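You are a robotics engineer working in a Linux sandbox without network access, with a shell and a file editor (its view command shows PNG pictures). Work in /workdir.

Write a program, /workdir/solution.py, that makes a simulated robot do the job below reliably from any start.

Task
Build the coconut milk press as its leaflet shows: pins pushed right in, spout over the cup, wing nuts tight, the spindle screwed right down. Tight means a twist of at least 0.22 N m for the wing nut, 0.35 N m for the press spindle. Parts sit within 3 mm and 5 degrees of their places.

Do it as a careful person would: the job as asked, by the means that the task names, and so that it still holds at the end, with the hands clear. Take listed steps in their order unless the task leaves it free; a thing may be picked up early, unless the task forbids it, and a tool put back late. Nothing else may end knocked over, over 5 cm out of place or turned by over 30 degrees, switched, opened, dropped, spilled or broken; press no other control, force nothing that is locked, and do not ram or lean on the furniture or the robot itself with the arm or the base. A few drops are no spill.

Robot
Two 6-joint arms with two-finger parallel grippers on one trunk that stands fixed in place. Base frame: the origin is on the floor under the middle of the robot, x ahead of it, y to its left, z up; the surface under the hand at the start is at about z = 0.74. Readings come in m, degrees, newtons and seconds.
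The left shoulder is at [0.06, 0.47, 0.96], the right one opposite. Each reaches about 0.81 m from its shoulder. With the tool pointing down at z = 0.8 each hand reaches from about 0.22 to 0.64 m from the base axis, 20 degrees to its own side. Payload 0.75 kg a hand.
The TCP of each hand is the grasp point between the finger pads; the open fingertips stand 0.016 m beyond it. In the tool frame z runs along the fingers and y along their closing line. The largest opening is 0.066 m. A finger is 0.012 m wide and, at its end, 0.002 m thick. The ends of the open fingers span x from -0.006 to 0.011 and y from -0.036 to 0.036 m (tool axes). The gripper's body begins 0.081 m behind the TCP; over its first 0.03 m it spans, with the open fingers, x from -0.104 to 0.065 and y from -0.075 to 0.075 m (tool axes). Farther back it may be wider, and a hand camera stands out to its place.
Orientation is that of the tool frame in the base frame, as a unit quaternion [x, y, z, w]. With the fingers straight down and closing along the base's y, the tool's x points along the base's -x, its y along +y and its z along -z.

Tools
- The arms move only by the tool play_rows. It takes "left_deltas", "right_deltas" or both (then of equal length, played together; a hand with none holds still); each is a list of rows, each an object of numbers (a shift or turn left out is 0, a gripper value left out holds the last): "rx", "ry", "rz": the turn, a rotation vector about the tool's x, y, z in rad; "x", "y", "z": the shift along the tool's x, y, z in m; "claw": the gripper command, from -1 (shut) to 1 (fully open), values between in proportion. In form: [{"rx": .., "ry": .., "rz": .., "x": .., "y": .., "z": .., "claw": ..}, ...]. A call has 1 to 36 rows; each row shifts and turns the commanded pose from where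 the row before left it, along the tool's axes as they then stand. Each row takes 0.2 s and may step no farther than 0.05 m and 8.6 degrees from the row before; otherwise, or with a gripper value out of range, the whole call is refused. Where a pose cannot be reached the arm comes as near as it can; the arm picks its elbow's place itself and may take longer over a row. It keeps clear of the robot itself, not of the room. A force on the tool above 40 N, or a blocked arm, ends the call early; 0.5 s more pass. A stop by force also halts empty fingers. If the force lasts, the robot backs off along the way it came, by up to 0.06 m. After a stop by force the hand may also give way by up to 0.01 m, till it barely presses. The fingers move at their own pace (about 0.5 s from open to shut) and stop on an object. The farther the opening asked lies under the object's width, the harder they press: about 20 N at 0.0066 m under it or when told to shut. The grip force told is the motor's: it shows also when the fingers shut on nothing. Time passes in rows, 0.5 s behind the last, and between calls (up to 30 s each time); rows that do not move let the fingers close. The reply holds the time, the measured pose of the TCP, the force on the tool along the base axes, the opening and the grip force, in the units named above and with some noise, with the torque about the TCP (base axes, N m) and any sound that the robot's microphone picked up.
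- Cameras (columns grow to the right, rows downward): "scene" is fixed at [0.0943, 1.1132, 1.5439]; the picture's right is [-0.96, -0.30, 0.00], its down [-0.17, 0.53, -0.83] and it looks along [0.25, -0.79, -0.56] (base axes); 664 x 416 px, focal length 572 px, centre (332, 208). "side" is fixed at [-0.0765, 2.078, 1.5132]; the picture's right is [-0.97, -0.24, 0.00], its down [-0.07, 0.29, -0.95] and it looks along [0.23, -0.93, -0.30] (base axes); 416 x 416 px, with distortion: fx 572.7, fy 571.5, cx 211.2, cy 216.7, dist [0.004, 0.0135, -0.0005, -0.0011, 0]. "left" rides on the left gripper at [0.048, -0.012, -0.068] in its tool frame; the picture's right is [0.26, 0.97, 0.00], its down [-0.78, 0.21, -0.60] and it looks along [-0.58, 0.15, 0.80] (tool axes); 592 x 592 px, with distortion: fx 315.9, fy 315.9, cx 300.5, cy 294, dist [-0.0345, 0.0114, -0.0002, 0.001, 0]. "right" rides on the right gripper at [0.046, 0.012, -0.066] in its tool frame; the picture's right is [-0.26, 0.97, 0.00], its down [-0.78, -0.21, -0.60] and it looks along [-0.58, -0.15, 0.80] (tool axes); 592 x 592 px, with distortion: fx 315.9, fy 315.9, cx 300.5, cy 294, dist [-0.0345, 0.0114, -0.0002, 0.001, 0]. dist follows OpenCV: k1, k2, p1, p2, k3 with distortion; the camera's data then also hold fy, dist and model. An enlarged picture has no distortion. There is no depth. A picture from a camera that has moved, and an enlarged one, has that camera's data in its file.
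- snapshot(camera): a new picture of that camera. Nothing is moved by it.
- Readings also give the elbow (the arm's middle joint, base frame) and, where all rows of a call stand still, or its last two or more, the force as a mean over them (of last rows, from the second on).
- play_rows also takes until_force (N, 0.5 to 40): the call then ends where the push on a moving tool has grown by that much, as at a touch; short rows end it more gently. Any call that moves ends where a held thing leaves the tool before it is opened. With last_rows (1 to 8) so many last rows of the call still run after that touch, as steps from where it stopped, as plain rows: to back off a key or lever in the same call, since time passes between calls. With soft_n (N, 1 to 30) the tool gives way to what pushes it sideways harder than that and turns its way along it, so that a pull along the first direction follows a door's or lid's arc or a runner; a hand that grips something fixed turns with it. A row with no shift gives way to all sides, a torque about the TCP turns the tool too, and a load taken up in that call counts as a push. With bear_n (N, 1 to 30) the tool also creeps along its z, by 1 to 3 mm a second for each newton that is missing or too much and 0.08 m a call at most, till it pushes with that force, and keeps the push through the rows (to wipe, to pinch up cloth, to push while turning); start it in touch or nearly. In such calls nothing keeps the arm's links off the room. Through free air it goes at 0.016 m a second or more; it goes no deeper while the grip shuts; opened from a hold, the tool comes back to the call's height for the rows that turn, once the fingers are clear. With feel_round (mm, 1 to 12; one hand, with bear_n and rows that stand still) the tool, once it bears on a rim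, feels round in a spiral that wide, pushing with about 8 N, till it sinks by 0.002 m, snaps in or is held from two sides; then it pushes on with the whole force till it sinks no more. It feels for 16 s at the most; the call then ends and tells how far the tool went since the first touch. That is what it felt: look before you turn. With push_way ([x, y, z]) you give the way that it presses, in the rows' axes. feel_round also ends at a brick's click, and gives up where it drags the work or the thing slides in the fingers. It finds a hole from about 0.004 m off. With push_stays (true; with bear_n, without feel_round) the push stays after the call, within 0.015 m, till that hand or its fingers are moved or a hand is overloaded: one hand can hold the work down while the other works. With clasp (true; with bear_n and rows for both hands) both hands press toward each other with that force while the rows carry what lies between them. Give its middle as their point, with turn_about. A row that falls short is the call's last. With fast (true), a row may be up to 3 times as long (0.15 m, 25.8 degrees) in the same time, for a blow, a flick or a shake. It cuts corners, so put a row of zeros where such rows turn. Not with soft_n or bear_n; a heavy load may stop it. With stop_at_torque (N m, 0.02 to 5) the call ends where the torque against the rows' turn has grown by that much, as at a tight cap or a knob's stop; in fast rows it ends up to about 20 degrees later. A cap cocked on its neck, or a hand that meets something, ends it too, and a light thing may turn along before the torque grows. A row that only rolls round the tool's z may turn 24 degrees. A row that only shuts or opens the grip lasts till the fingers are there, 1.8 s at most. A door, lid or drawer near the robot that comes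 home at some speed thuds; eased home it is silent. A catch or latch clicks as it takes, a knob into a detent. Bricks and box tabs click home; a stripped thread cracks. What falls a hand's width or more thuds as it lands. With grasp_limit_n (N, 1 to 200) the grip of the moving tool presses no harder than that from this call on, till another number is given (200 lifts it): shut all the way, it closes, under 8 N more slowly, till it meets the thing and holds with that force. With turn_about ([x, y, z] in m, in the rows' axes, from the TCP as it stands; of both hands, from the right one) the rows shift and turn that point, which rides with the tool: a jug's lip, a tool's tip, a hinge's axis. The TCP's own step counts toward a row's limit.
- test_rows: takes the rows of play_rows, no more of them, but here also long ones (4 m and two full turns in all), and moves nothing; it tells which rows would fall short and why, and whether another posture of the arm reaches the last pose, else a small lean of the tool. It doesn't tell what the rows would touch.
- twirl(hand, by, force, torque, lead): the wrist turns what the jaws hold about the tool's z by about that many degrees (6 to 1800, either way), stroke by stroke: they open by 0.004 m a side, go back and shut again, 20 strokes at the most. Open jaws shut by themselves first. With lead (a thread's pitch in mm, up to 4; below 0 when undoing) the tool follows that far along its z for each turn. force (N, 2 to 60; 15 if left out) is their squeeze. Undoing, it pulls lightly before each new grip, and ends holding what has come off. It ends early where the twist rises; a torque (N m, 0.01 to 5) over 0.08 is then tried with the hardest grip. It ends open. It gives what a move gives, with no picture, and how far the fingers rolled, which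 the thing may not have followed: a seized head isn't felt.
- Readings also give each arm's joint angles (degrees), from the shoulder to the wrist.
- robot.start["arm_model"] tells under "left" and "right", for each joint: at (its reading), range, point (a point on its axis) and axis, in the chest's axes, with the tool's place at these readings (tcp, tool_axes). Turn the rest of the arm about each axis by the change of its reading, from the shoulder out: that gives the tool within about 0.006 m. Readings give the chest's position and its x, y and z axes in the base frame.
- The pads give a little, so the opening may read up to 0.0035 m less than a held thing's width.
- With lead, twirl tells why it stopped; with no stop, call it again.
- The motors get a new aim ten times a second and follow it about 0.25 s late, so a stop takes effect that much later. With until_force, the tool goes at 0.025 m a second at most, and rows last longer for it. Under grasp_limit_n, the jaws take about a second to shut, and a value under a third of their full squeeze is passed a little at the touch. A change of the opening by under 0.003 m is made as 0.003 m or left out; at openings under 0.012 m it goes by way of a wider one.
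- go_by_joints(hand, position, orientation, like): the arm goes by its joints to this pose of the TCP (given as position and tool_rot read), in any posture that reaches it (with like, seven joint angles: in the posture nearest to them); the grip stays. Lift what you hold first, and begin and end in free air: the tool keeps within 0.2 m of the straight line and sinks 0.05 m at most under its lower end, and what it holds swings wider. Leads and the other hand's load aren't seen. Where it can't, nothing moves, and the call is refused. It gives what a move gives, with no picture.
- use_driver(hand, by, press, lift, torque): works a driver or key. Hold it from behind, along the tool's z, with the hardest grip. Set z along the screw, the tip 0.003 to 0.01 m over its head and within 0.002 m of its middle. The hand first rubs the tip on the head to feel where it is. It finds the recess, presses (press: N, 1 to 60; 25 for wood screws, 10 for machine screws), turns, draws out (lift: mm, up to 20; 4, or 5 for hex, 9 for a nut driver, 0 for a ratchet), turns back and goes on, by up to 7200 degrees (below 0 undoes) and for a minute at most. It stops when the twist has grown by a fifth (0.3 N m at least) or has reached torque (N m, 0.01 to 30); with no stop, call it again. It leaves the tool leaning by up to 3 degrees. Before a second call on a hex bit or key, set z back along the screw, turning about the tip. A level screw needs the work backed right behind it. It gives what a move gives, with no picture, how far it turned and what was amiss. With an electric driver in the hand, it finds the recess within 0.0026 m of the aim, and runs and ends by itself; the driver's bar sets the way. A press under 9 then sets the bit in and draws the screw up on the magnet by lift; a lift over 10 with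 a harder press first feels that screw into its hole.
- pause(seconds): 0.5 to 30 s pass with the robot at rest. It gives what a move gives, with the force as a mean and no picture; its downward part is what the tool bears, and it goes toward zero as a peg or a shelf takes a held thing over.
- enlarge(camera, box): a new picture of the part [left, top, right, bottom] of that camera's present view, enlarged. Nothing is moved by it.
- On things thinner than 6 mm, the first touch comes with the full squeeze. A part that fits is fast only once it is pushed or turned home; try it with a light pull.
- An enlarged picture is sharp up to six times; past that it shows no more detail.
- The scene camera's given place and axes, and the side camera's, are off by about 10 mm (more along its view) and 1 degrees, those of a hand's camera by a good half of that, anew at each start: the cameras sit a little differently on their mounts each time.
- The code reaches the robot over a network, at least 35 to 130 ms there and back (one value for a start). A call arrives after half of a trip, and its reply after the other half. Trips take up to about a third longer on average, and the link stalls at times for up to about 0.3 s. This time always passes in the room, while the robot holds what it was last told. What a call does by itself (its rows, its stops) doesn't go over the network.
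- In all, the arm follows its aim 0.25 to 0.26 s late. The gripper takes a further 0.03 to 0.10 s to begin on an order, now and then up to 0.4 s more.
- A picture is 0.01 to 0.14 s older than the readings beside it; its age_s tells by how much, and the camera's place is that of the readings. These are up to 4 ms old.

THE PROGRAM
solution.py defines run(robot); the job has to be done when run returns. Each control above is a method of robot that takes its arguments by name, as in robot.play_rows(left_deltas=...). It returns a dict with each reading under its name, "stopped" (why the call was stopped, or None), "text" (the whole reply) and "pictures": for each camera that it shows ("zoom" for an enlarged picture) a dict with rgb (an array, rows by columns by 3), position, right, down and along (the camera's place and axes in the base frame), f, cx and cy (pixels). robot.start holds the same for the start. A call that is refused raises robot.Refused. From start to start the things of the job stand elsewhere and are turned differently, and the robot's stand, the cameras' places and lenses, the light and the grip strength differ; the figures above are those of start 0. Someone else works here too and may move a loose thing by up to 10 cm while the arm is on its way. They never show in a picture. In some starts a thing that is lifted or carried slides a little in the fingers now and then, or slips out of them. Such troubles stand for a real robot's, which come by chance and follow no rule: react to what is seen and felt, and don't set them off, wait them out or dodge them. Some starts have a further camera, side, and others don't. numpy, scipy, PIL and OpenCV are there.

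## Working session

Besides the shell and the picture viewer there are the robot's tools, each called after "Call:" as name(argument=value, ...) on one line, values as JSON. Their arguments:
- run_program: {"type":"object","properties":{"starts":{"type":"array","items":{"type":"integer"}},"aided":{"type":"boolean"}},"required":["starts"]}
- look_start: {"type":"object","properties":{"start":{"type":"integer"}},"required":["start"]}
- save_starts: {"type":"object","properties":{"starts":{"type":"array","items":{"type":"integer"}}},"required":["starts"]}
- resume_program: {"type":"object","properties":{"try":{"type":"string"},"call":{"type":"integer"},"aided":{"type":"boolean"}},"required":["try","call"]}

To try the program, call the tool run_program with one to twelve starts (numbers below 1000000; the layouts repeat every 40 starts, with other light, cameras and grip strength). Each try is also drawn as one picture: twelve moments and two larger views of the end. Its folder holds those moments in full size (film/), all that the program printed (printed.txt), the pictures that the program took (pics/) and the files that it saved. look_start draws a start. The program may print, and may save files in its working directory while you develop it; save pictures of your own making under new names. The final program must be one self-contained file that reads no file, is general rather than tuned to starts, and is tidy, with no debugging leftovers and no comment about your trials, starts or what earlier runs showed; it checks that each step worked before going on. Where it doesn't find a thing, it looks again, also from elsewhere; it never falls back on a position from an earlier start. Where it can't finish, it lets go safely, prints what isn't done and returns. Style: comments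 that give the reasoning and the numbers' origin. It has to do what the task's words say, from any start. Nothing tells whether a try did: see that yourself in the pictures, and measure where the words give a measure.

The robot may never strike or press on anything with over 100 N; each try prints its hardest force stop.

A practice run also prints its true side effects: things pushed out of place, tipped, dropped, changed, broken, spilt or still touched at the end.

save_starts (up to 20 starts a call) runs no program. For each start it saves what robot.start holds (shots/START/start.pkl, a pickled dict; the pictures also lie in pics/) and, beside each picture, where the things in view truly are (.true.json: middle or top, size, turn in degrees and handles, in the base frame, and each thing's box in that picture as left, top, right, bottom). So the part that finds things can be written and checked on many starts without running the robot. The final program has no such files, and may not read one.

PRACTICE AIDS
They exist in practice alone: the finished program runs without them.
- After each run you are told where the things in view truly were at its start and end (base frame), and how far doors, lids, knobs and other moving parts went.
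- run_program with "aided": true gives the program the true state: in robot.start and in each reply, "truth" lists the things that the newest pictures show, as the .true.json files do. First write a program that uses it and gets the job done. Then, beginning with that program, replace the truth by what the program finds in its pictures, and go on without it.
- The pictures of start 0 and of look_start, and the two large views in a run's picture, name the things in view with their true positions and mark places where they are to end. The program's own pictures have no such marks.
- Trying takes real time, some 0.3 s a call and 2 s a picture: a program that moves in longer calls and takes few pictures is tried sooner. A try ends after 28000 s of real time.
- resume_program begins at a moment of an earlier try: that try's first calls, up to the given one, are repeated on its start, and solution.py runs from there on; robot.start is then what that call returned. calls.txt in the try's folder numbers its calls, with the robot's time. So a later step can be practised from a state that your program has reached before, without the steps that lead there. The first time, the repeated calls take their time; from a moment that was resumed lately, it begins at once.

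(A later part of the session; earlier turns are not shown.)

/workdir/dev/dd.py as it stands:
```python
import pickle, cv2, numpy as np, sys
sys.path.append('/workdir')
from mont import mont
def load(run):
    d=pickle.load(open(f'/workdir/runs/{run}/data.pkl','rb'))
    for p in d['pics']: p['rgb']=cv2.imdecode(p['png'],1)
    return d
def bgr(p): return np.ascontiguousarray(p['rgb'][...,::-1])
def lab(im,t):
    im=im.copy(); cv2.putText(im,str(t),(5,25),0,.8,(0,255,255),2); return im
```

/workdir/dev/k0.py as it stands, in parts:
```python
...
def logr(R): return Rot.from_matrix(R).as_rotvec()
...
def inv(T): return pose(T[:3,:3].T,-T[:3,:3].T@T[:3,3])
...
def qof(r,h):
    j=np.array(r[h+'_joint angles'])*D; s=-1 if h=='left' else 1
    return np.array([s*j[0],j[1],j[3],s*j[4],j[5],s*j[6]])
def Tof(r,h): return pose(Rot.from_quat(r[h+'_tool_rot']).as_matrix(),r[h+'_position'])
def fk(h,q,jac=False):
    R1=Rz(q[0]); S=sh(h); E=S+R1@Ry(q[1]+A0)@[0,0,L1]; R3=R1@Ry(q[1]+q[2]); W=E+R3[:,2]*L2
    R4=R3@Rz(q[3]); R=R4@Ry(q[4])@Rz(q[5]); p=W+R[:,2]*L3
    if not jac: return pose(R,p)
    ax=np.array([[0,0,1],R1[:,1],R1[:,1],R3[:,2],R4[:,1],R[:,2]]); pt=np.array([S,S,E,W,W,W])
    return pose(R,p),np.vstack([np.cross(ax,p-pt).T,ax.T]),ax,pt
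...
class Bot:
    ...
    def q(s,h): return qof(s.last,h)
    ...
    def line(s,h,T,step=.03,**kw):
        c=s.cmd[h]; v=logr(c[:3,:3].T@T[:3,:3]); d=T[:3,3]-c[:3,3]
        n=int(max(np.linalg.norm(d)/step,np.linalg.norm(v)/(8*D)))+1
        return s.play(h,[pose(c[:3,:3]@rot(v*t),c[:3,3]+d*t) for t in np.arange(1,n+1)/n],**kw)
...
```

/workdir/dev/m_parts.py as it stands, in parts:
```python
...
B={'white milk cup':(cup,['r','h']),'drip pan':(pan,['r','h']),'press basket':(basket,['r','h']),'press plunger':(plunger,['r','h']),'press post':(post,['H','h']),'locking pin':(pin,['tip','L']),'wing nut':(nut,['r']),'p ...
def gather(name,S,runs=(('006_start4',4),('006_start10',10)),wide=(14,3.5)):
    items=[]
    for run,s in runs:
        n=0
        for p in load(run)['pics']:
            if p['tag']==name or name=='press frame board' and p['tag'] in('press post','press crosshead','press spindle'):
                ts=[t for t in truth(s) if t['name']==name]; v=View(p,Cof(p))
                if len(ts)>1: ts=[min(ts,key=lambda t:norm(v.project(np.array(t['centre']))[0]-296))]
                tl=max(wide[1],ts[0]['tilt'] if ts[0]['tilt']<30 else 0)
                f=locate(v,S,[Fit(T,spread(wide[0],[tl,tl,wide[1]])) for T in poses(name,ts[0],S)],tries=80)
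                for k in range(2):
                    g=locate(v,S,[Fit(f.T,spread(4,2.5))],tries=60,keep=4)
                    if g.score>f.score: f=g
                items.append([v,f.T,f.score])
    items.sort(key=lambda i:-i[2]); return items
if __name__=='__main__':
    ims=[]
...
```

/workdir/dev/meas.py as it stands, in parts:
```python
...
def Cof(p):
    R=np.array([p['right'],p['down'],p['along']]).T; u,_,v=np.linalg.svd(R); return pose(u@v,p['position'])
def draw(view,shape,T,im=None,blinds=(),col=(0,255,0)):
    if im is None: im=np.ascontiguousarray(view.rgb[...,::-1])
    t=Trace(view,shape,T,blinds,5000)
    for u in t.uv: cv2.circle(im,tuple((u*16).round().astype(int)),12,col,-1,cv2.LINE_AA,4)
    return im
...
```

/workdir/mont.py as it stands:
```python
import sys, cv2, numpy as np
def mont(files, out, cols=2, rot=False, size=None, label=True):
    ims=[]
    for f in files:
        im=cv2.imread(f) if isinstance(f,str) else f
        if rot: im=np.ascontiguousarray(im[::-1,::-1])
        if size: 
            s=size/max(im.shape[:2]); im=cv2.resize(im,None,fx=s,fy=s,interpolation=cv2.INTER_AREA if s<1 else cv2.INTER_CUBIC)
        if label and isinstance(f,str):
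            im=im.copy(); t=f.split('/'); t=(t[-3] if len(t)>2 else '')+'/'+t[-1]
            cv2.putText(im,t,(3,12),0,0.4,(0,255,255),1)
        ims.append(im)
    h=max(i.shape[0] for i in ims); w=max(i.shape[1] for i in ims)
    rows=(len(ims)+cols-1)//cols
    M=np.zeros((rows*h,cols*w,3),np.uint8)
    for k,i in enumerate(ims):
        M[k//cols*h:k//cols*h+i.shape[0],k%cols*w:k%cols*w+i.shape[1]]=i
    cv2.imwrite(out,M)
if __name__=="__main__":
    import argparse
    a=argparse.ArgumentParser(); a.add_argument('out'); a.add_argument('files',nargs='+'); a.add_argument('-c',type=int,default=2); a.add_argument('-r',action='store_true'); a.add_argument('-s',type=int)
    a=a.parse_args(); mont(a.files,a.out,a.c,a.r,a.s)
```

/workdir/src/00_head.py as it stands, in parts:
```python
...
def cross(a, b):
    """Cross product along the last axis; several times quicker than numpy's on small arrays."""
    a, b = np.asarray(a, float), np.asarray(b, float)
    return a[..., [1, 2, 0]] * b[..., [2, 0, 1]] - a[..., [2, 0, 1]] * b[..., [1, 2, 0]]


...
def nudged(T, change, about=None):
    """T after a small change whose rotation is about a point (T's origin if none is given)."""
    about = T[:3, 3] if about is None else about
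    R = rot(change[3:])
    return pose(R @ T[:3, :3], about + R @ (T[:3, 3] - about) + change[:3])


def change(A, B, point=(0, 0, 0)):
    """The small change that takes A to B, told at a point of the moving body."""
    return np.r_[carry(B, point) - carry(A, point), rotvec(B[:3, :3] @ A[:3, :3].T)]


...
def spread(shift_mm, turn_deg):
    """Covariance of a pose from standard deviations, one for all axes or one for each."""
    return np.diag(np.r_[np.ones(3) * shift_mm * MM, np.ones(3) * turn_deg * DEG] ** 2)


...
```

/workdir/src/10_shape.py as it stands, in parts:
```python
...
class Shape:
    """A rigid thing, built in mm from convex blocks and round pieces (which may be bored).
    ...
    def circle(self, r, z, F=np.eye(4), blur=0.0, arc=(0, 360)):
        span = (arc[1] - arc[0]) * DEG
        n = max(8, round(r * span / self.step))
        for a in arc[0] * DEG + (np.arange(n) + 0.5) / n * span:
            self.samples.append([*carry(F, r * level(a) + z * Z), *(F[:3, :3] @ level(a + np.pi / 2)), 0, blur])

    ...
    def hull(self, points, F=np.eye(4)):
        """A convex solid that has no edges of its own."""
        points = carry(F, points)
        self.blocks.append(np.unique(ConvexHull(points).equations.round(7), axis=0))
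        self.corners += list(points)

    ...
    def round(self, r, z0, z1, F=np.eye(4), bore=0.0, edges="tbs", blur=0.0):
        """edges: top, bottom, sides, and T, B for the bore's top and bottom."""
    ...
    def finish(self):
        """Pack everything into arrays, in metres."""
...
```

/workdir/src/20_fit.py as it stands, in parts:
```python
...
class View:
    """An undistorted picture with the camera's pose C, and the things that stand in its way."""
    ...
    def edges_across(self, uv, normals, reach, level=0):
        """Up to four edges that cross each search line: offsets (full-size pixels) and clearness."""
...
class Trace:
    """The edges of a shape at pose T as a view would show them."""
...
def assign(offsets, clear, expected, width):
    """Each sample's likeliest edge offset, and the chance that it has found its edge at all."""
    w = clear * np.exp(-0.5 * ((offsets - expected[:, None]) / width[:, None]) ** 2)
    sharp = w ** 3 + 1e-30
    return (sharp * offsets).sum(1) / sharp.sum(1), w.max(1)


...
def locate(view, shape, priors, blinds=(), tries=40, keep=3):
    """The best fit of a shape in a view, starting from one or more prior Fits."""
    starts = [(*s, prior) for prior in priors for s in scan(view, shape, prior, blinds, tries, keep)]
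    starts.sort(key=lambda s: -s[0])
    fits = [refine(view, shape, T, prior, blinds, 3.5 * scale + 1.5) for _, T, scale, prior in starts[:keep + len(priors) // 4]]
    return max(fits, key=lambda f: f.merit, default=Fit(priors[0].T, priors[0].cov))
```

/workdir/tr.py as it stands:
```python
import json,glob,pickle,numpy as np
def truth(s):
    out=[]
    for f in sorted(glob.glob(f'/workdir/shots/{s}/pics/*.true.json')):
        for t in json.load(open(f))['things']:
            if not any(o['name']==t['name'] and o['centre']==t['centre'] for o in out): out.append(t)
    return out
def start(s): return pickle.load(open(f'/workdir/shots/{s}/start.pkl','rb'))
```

View /workdir/v/j2.png

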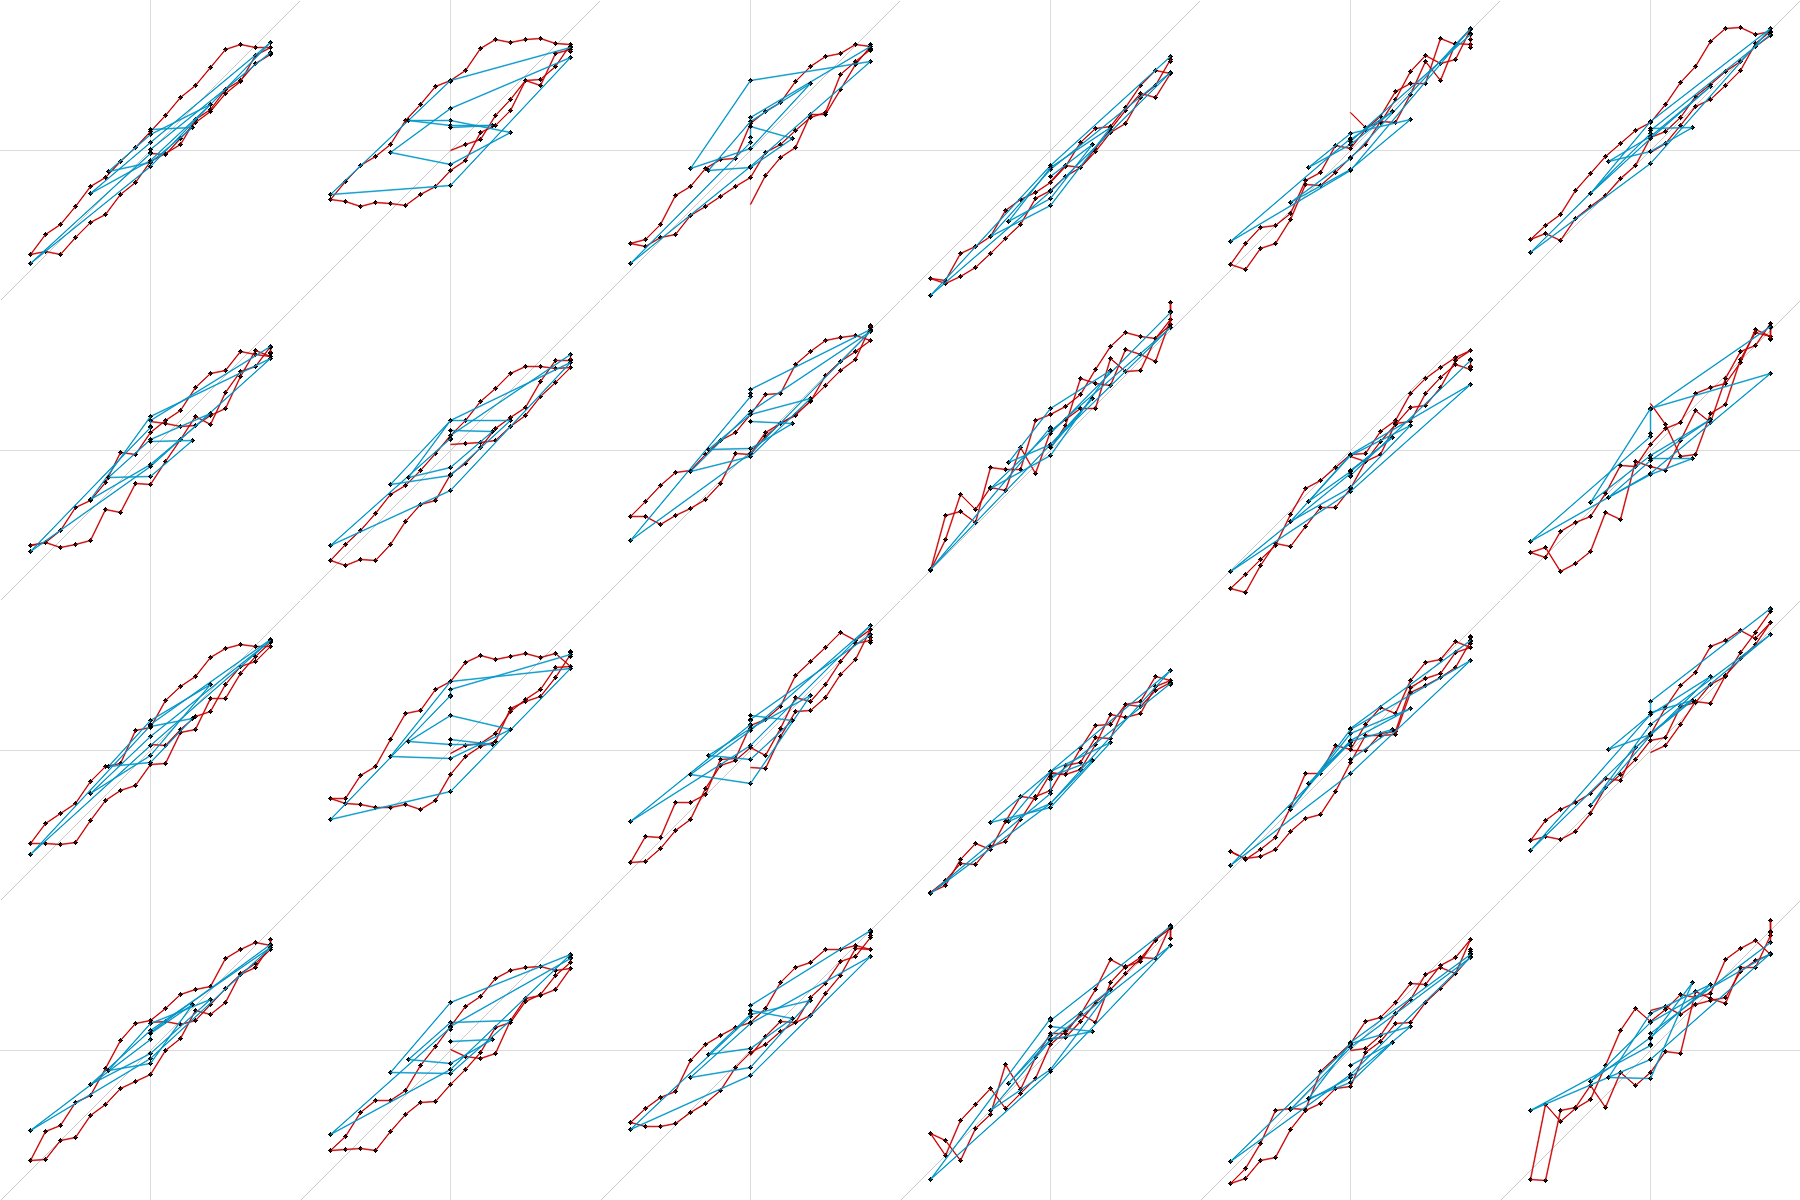

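```bash
cd /workdir/dev; cat > fr2.py <<'E'
from k0 import *
import sys,glob
import cv2
ims=[]
for f in sorted(glob.glob('../runs/010_*/data.pkl')):
    q0,out=pickle.load(open(f,'rb'))
    for h in ('left','right'):
        row=[]
        Q=np.array([(qof(r,h)-q0[h])/D for k,o,c,r in out]); O=np.array([o for k,o,c,r in out]); K=[k for k,*_ in out]
        E=np.array([np.r_[(fk(h,qof(r,h))[:3,3]-r[h+'_position'])*1e3,logr(fk(h,qof(r,h))[:3,:3]@Tof(r,h)[:3,:3].T)/D] for k,o,c,r in out])
        print(h,'fk-read mean',E.mean(0).round(2),'sd',E.std(0).round(2))
        for j in range(6):
            im=np.full((250,250,3),255,np.uint8); cv2.line(im,(0,250),(250,0),(200,200,200))
            pts=[(int(125+50*o),int(125-50*q[j])) for o,q,k in zip(O,Q,K) if k=='step']
            for i,(a,b) in enumerate(zip(pts,pts[1:])): cv2.line(im,a,b,(0,0,200) if i<44 else (200,150,0),1,cv2.LINE_AA); cv2.circle(im,b,2,(0,0,0),-1)
            row.append(im)
        ims.append(np.hstack(row))
        if f.endswith('0/data.pkl'):
          for i,k in enumerate(K):
            if i>=38 and i<48 or k!='step' or K[i+1]!='step': print('  ',k,O[i],Q[i].round(1),((np.array(out[i][3][h+'_position'])-out[i][2][h][:3,3])*1e3).round(1),out[i][3][h+'_contact_force'],out[i][3]['time_s'])
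cv2.imwrite('../v/j3.png',np.vstack(ims))
E
python3 fr2.py
```

```text
left fk-read mean [ 0.31 -0.17 -0.23  0.03  0.04 -0.05] sd [0.23 0.27 0.3  0.05 0.06 0.06]
   step 1.5 [1.2 1.2 1.  0.9 1.4 1.5] [-0.8 -2.   1.3] [0.7, 0.3, 2.9] 35.1
   step 1.75 [1.4 1.8 1.2 1.1 2.1 1.8] [-1.8 -1.1 -0.8] [-2.8, 1.1, 0.9] 35.9
   step 2.0 [1.6 1.8 1.5 1.5 1.9 2. ] [-0.8 -2.1  1. ] [0.7, -1.0, 2.4] 36.7
   step 2.0 [1.7 1.8 1.5 1.5 1.9 2. ] [-0.4 -5.6  3.9] [-0.3, -1.3, 1.1] 37.5
   step 2.0 [1.7 1.8 1.5 1.5 1.9 2. ] [-0.4 -5.5  3.8] [1.0, -0.8, 1.7] 38.3
   step 2.0 [1.7 1.8 1.5 1.5 2.1 2.1] [-0.8 -5.1  3.7] [-0.8, 0.8, 0.6] 39.1
   step 2.0 [1.7 1.8 1.5 1.5 2.1 2.1] [-0.8 -5.   3.6] [-1.3, 0.7, 1.2] 39.9
   step 0.0 [ 0.1  1.3  0.3 -0.3  0.4  0.5] [ -1.  -28.3  13.4] [-0.4, 0.6, -3.1] 40.7
   step 0.0 [-0.   1.2 -0.  -0.3  0.3  0.4] [ -2.5   0.1 -10.8] [-0.7, 0.9, -2.3] 41.4
   step 0.0 [-0.   1.2 -0.  -0.3  0.3  0.4] [ -2.4  -0.  -10.6] [-1.5, 0.2, -3.3] 42.2
   step 0.0 [ 0.4  0.5  0.2 -0.4  0.4  0.4] [-0.8 -7.6  4.2] [-3.5, 2.3, -0.5] 52.2
   pause 0.0 [ 0.3  0.5 -0.2 -0.5  0.4  0.4] [-0.5  1.  -3.3] [-2.1, 2.1, 0.2] 62.8
   dither 0.0 [-0.1  0.7  0.2 -0.5 -0.   0.3] [ -0.1 -30.8  19.1] [-1.0, 0.8, -2.0] 66.5
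   dither2 0.0 [ 0.1  0.7 -0.2 -0.5 -0.2  0.4] [  3.1 -31.4  21.8] [7.1, -4.8, 0.4] 72.3
   dither 1.0 [-0.   0.  -0.3 -0.5 -0.1  0.4] [  0.8  26.8 -27.7] [1.2, -1.1, 1.4] 76.1
   dither2 1.0 [ 0.1  0.6 -0.1 -0.5 -0.   0.4] [ -0.5  28.4 -33.5] [2.0, -1.2, -0.8] 82.0
   dither 2.0 [-0.   0.9 -0.  -0.5  0.3  0.2] [ -0.3 -30.8  18.2] [-0.2, -0.7, -2.3] 85.8
   dither2 2.0 [-0.   0.5 -0.3 -0.6  0.1  0.3] [  1.7 -32.2  23.2] [2.9, -2.3, 0.1] 91.8
   dither 3.0 [ 0.1  0.  -0.1 -0.5  0.1  0.5] [ -0.2  28.3 -27.8] [-1.5, 0.9, -0.4] 95.6
   dither2 3.0 [ 0.1  0.6 -0.2 -0.7  0.2  0.3] [ -0.8  27.6 -32.9] [0.3, 0.2, -0.3] 101.5
right fk-read mean [ 0.29  0.18  0.15 -0.06  0.01  0.04] sd [0.22 0.2  0.28 0.06 0.06 0.06]
   step 1.5 [1.3 1.2 1.3 1.3 1.3 1.6] [-0.5  0.3  0.2] [1.0, -1.0, 2.2] 35.1
   step 1.75 [1.3 1.5 1.4 1.9 1.4 1.6] [-0.1  0.4 -0. ] [-0.3, -0.7, 1.6] 35.9
   step 2.0 [1.7 1.6 1.9 2.1 1.5 2. ] [-0.7  0.5  0. ] [0.2, 0.0, 1.0] 36.7
   step 2.0 [1.7 1.6 1.9 2.3 1.5 2. ] [2.  0.6 2.8] [-0.6, -0.3, 1.2] 37.5
   step 2.0 [1.7 1.6 1.9 2.3 1.5 2. ] [1.9 0.6 2.7] [0.2, -0.5, 2.0] 38.3
   step 2.0 [1.7 1.6 2.  2.3 1.5 2. ] [1.9 0.7 2.6] [0.3, -1.2, 2.0] 39.1
   step 2.0 [1.7 1.6 2.  2.3 1.5 2. ] [1.8 0.7 2.5] [-0.8, 0.3, 1.4] 39.9
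   step 0.0 [ 0.4  0.3  0.9  0.3 -0.3  0.5] [18.7 -0.8 17.7] [-0.4, 0.4, -2.8] 40.7
   step 0.0 [ 0.4  0.2  0.8  0.2 -0.3  0.5] [-4.9  0.4 -6.1] [0.1, 1.8, -2.1] 41.4
   step 0.0 [ 0.4  0.2  0.8  0.2 -0.3  0.5] [-4.7  0.4 -5.9] [-0.3, 0.9, -2.1] 42.2
   step 0.0 [ 0.1  0.3  0.4  0.  -0.2 -0. ] [ 6.4 -0.8  4.6] [1.2, 1.2, -0.7] 52.2
   pause 0.0 [ 0.1  0.2  0.3 -0.1 -0.2 -0. ] [-1.5  0.2 -2.7] [2.3, 0.9, -0.2] 62.8
   dither 0.0 [-0.3 -0.1  0.4  0.5 -0.6 -0.7] [23.8 -1.8 22.9] [2.2, 0.9, 0.5] 66.5
   dither2 0.0 [ 0.1 -0.1  0.2  0.2 -0.4 -0.1] [23.4 -0.3 24. ] [-0.3, 0.5, -0.5] 72.3
   dither 1.0 [-0.1 -0.1  0.2  0.2 -0.2 -0.1] [-22.8   2.9 -27.7] [-1.2, -0.7, 0.0] 76.1
   dither2 1.0 [-0.3 -0.1  0.3  0.4 -0.5 -0.6] [-22.7   3.2 -27.7] [2.3, -0.2, 0.1] 82.0
   dither 2.0 [-0.2 -0.1  0.4  0.4 -0.4 -0.4] [22.8 -1.4 22.9] [0.7, -0.3, 0.4] 85.8
   dither2 2.0 [ 0.  -0.1  0.3  0.1 -0.3 -0. ] [23.4 -1.1 23.6] [-0.7, -0.2, -0.1] 91.8
   dither 3.0 [-0.1 -0.2  0.2  0.3 -0.3 -0.4] [-22.9   3.7 -27.1] [1.2, 0.1, -0.1] 95.6
   dither2 3.0 [ 0.  -0.1  0.1  0.  -0.2 -0.2] [-22.7   3.6 -27.1] [0.8, -0.2, -0.6] 101.5
left fk-read mean [ 0.29 -0.15 -0.13  0.02  0.02 -0.03] sd [0.22 0.23 0.31 0.05 0.06 0.05]
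right fk-read mean [ 0.26  0.18  0.12 -0.06  0.03  0.03] sd [0.19 0.25 0.23 0.06 0.06 0.06]
```

View /workdir/v/j3.png

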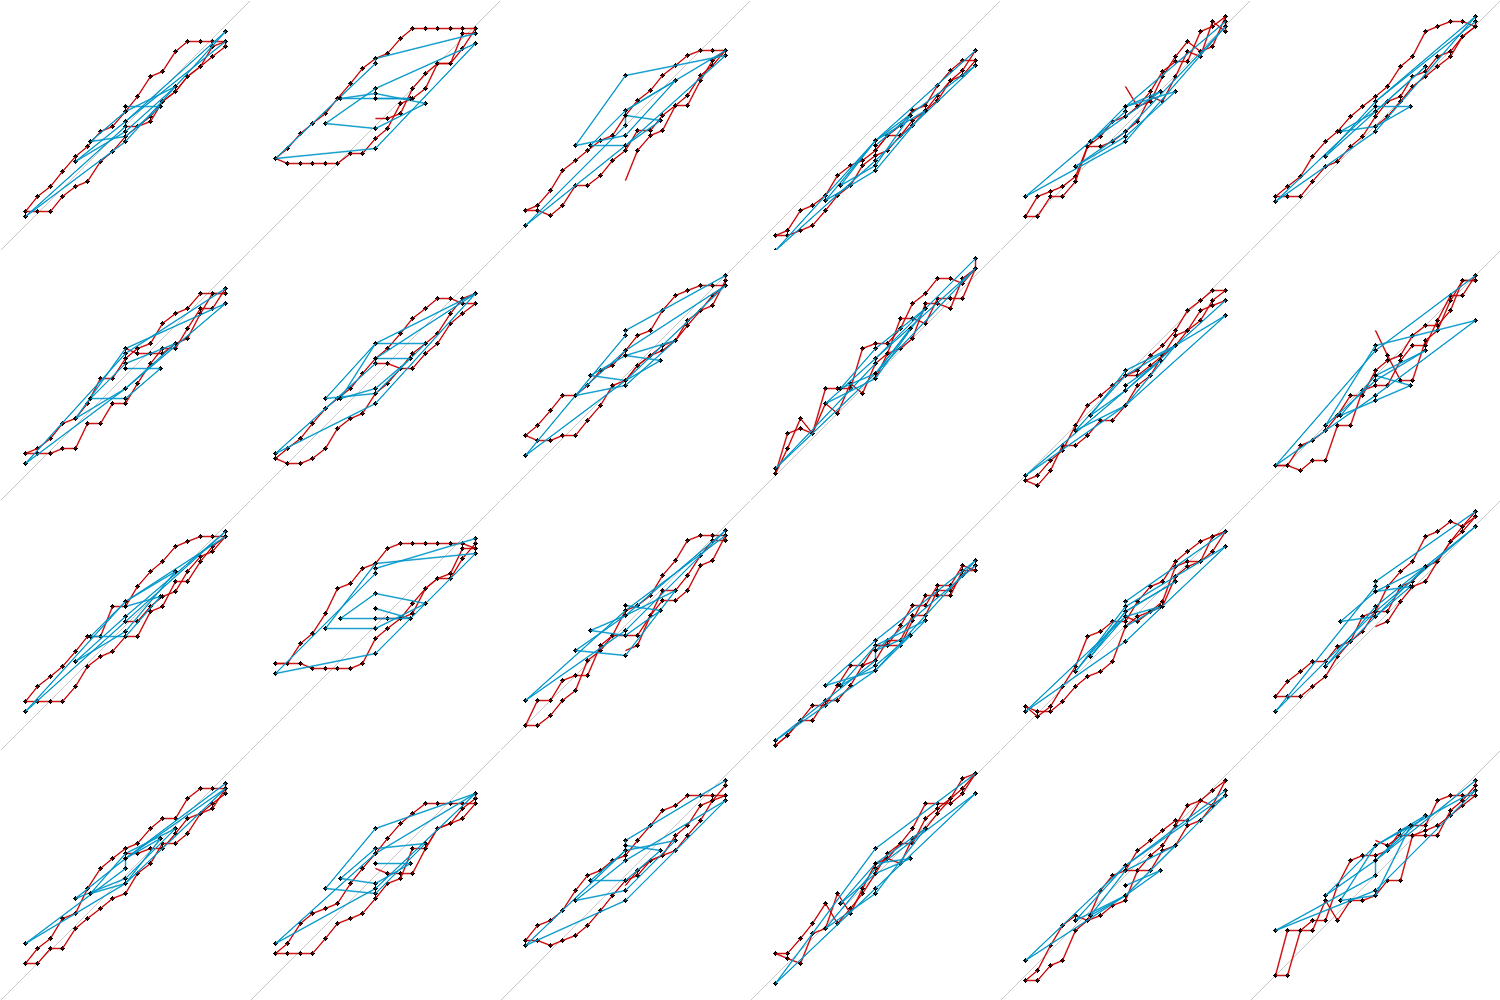

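```bash
cd /workdir/dev
python3 - <<'E'
from dd import *
d=load('006_start4')
P=[p for p in d['pics'] if p['tag']=='hand']
g=lambda im:(255*(im/255.)**.55).astype('uint8')
mont([lab(g(bgr(p)),i) for i,p in enumerate(P) if i in (0,1,2,3,4,5,7,9)],'../v/j4.png',cols=4,size=490)
E
```

```text
(no output)
```

View /workdir/v/j4.png

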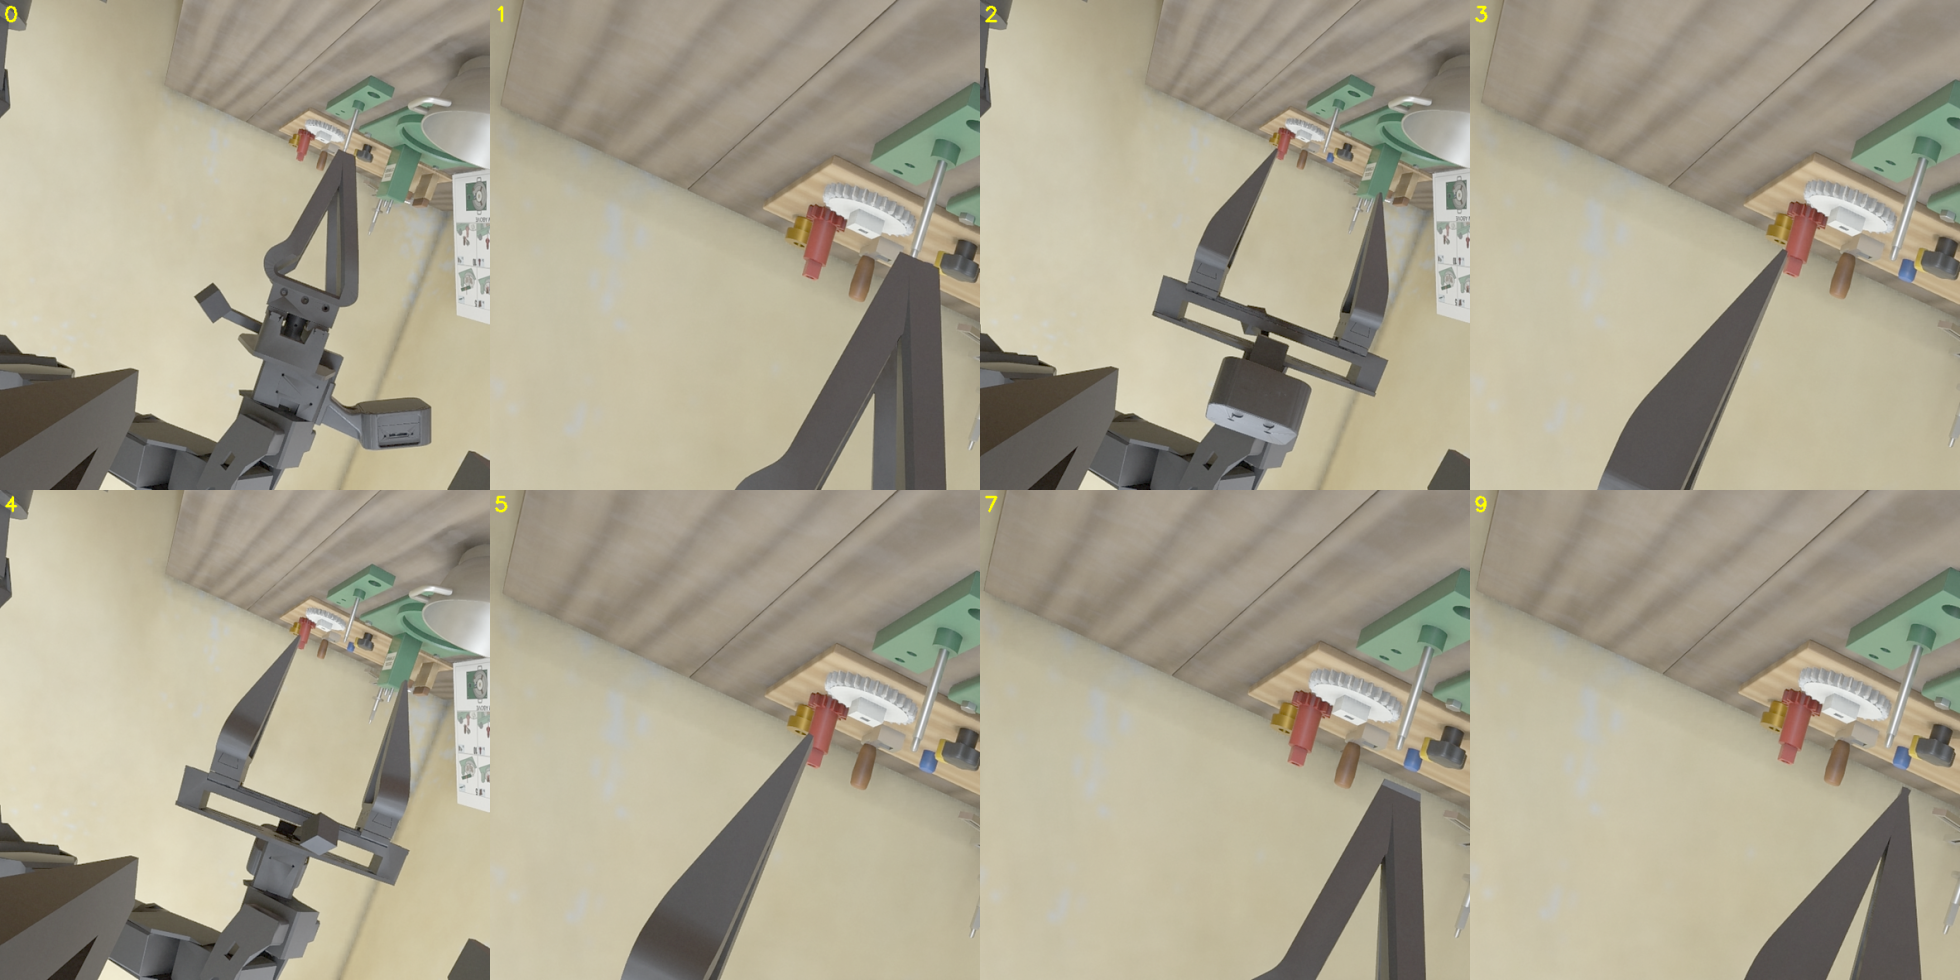

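```bash
cd /workdir/dev; python3 - <<'E'
from dd import *
d=load('006_start4')
P=[p for p in d['pics'] if p['tag']=='finger']
print([(p['cam'],p['read'][p['cam']+'_grip_width']) for p in P]); print({k:v for k,v in P[0].items() if k not in('rgb','png','read','cmd','truth')})
g=lambda im:(255*np.clip(im/255.*1.6,0,1)**.6).astype('uint8')
mont([lab(g(bgr(P[i])),i) for i in (4,5,8,9,2,3)],'../v/j5.png',cols=3,size=592)
E
```

```text
[('left', 0.0), ('right', 0.0), ('left', 0.0161), ('right', 0.0161), ('left', 0.0331), ('right', 0.0331), ('left', 0.0499), ('right', 0.0499), ('left', 0.066), ('right', 0.066)]
{'position': array([0.2781, 0.4069, 1.1171]), 'right': array([-0.2529,  0.9674, -0.0161]), 'down': array([0.7779, 0.2133, 0.591 ]), 'along': array([ 0.5751,  0.1369, -0.8065]), 'f': 315.9, 'cx': 300.5, 'cy': 294.0, 'fy': 315.9, 'dist': array([-0.0345,  0.0114, -0.0002,  0.001 ,  0.    ]), 'model': 'radial', 'age_s': 0.056, 'cam': 'left', 'tag': 'finger'}
```

View /workdir/v/j5.png

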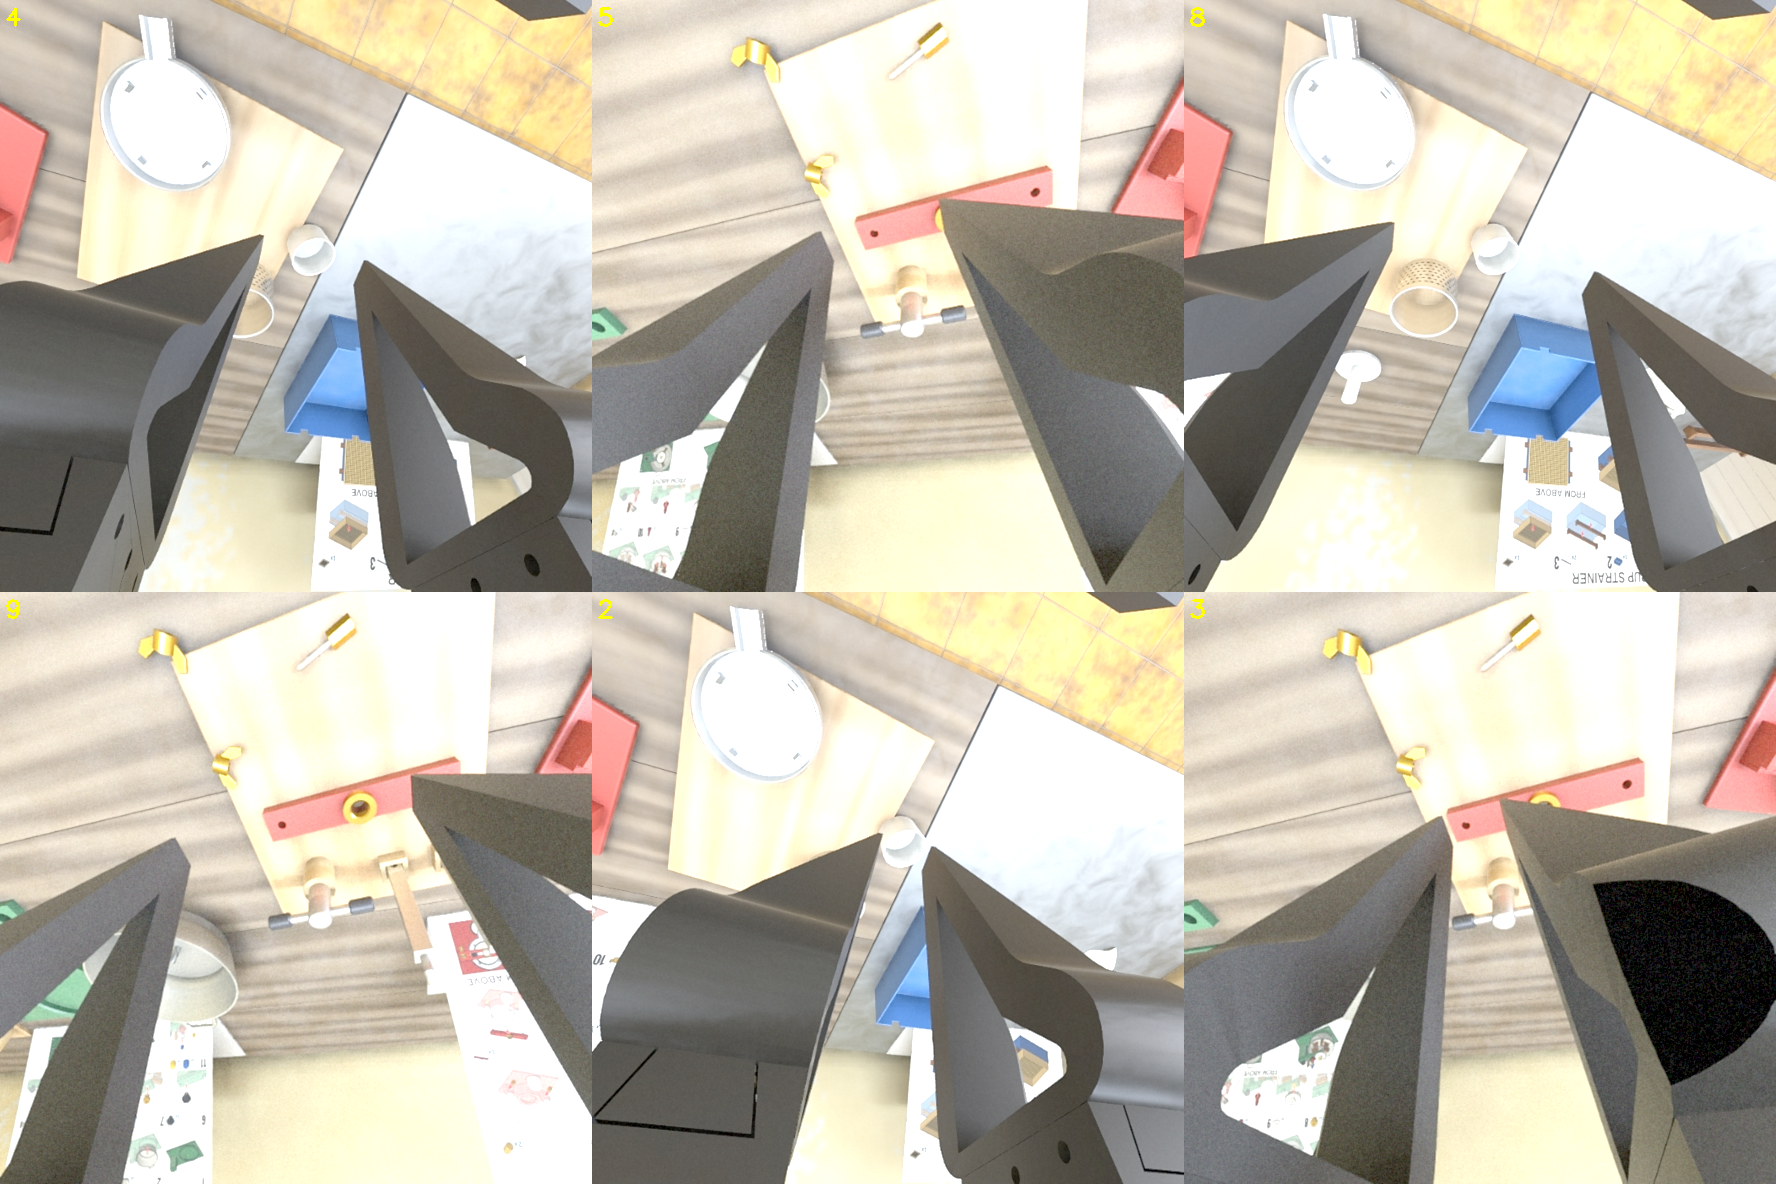

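```bash
cd /workdir/dev; cat > m_fing.py <<'E'
from meas import *
import k0, inspect
from tr import start
def undist(p):
    q=dict(p)
    if 'dist' in p:
        K=np.array([[p['f'],0,p['cx']-.5],[0,p['fy'],p['cy']-.5],[0,0,1]]); K2=K.copy(); K2[1,1]=p['f']
        q['rgb']=cv2.undistort(p['rgb'],K,np.array(p['dist']),None,K2)
    return q
def fingers(w,zt=16,xa=-4,xb=8,sa=-.2,sb=.33,y0=0,t0=.3,si=.06,so=.3,ha=3,hb=-3.5,hz=15,hsa=-.2,hsb=.33,twi=0,two=0):
    s=Shape(1.5)
    for sg in(1,-1):
        def P(side,face,d):
            x=(xa+sa*d) if side<0 else (xb+sb*d)
            return [x,sg*(w/2+y0+(si*d+twi*x if face=='i' else t0+so*d+two*x)),zt-d]
        def Hh(side,d):
            x=ha+(hsa if side<0 else hsb)*(d-hz); return [x,sg*(w/2+y0+si*d+twi*x),zt-d]
        s.hull([P(a,f,d) for a in(1,-1) for f in'io' for d in(0,50)])
        s.line(P(1,'o',0),P(1,'o',42)); s.line(P(-1,'i',0),P(-1,'i',60)); s.line(P(-1,'i',0),P(1,'i',0)); s.line(P(1,'i',0),P(1,'i',42)); s.line(P(-1,'o',0),P(-1,'o',50))
        s.line(Hh(1,hz),Hh(1,42)); s.line(Hh(-1,hz),Hh(-1,60))
        s.hull([[x,sg*(w/2+y),z] for y in(4,21) for x,z in((20,-34),(30,-45),(33,-52),(30,-60),(10,-60),(10,-34))])
    return s.finish()
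def defaults(f): return {k:v.default for k,v in inspect.signature(f).parameters.items() if v.default is not inspect._empty}
def bundle2(P,free,groups,reaches):
    "groups: [T,[(view,w)...]] share one pose"
    for reach in reaches:
        H=np.diag([.05 if k[0] in'xyzt' and k[:2]!='tw' or k in('ha','hz') else 50 for k in free]); g=np.zeros(len(free)); back=[]; sc=[]
        cache={}
        for G in groups:
            T=G[0]; A=np.linalg.inv(spread(5,2)); B=0; a=0
            for v,w in G[1]:
                if w not in cache: cache[w]=[fingers(w,**P)]+[fingers(w,**{**P,k:P[k]+1e-4}) for k in free]
                S=cache[w][0]; t=Trace(v,S,T,most=3000)
                if len(t)<10: continue
                t.J=np.hstack([t.slope,cross(t.points-T[:3,3],t.slope)])
                Jp=np.array([(((s.points[t.index]-S.points[t.index])@T[:3,:3].T)*t.slope).sum(1)/1e-4 if len(s.points)==len(S.points) else 0*t.depth for s in cache[w][1:]]).T
                o,c=v.edges_across(t.uv,t.normals,reach+2,int(reach>12)); w0=np.hypot(.45*reach,t.blur); tg,fd=assign(o,c,np.zeros(len(t)),w0); ww=fd/w0**2
                A=A+t.J.T@(t.J*ww[:,None]); B=B+t.J.T@(Jp*ww[:,None]); a=a+t.J.T@(ww*tg); H+=Jp.T@(Jp*ww[:,None]); g+=Jp.T@(ww*tg); sc.append(fd.mean())
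            Ai=np.linalg.inv(A); H-=B.T@Ai@B; g-=B.T@Ai@a; back.append((G,Ai,B,a))
        d=np.linalg.solve(H,g)
        for k,x in zip(free,d): P[k]+=x
        for G,Ai,B,a in back: G[0]=nudged(G[0],Ai@(a-B@d))
    print({k:round(float(v),3) for k,v in P.items()},np.round(sc,2))
if __name__=='__main__':
    P=defaults(fingers); groups=[]
    for run in('006_start4','006_start10'):
        pics=load(run)['pics']
        for h in HANDS:
            L=[p for p in pics if p['tag']=='finger' and p['cam']==h]; M=inv(k0.Tof(L[-1]['read'],h))@Cof(L[-1])
            V=[(View(undist(p),M),round(p['read'][h+'_grip_width']*1e3)) for p in L[2:]]
            f=locate(V[-1][0],fingers(66,**P),[Fit(np.eye(4),spread(6,1))],tries=150,keep=6)
            print(run,h,f.score,change(np.eye(4),f.T)*([1e3]*3+[57]*3)); groups.append([f.T,V])
    free=['xb','sa','sb','si','so','ha','hz','hsa','hsb']
    bundle2(P,free,groups,(30,30,24,20,16,12,10,8,6,4,3,3))
    bundle2(P,free+['y0','t0'],groups,(8,6,4,3,3,2.5))
    for G in groups: print(change(np.eye(4),G[0])*([1e3]*3+[57]*3))
    pickle.dump((P,[G[0] for G in groups]),open('fing.pkl','wb'))
    g=lambda im:(255*np.clip(im/255.*1.6,0,1)**.6).astype('uint8')
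    mont([draw(G[1][i][0],fingers(G[1][i][1],**P),G[0],g(np.ascontiguousarray(G[1][i][0].rgb[...,::-1]))) for i in(2,0) for G in groups],'../v/j6.png',cols=4,size=480)
E
python3 m_fing.py
```

```text
006_start4 left 0.588600030969824 [-5.1578  4.7838  2.9935 -1.2607  3.4403  0.3141]
006_start4 right 0.4348679994101715 [ 8.0655  0.5373 -1.5861  0.099   2.2933 -1.4158]
006_start10 left 0.4733982075727123 [ 8.6098 -4.5438  0.8128  0.6733  2.8884  0.4973]
006_start10 right 0.5368048777518152 [-5.3732 -3.2809  2.8788  0.4013  3.3105 -0.0227]
{'zt': 16.0, 'xa': -4.0, 'xb': 6.326, 'sa': -0.44, 'sb': 0.204, 'y0': 0.0, 't0': 0.3, 'si': 0.101, 'so': 0.168, 'ha': -4.68, 'hb': -3.5, 'hz': -4.324, 'hsa': -0.216, 'hsb': 0.138, 'twi': 0.0, 'two': 0.0} [0.55 0.53 0.51 0.55 0.57 0.51 0.54 0.6  0.58 0.53 0.52 0.48]
{'zt': 16.0, 'xa': -4.0, 'xb': 6.514, 'sa': -0.574, 'sb': 0.091, 'y0': 0.139, 't0': -0.116, 'si': 0.106, 'so': 0.174, 'ha': -3.63, 'hb': -3.5, 'hz': -5.107, 'hsa': -0.343, 'hsb': 0.017, 'twi': 0.0, 'two': 0.0} [0.53 0.52 0.5  0.54 0.56 0.5  0.52 0.6  0.56 0.46 0.51 0.46]
[ -0.7826   5.4424   5.9701  -0.0877 -10.9288   1.0064]
[ 12.6092   0.4378  -1.3965   0.5514 -10.2366  -0.7815]
[13.2836 -4.4983  1.0594  0.1151 -9.6259 -0.0737]
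[ -0.9219  -3.9926   5.6812  -0.8992 -11.0221  -0.8743]
```

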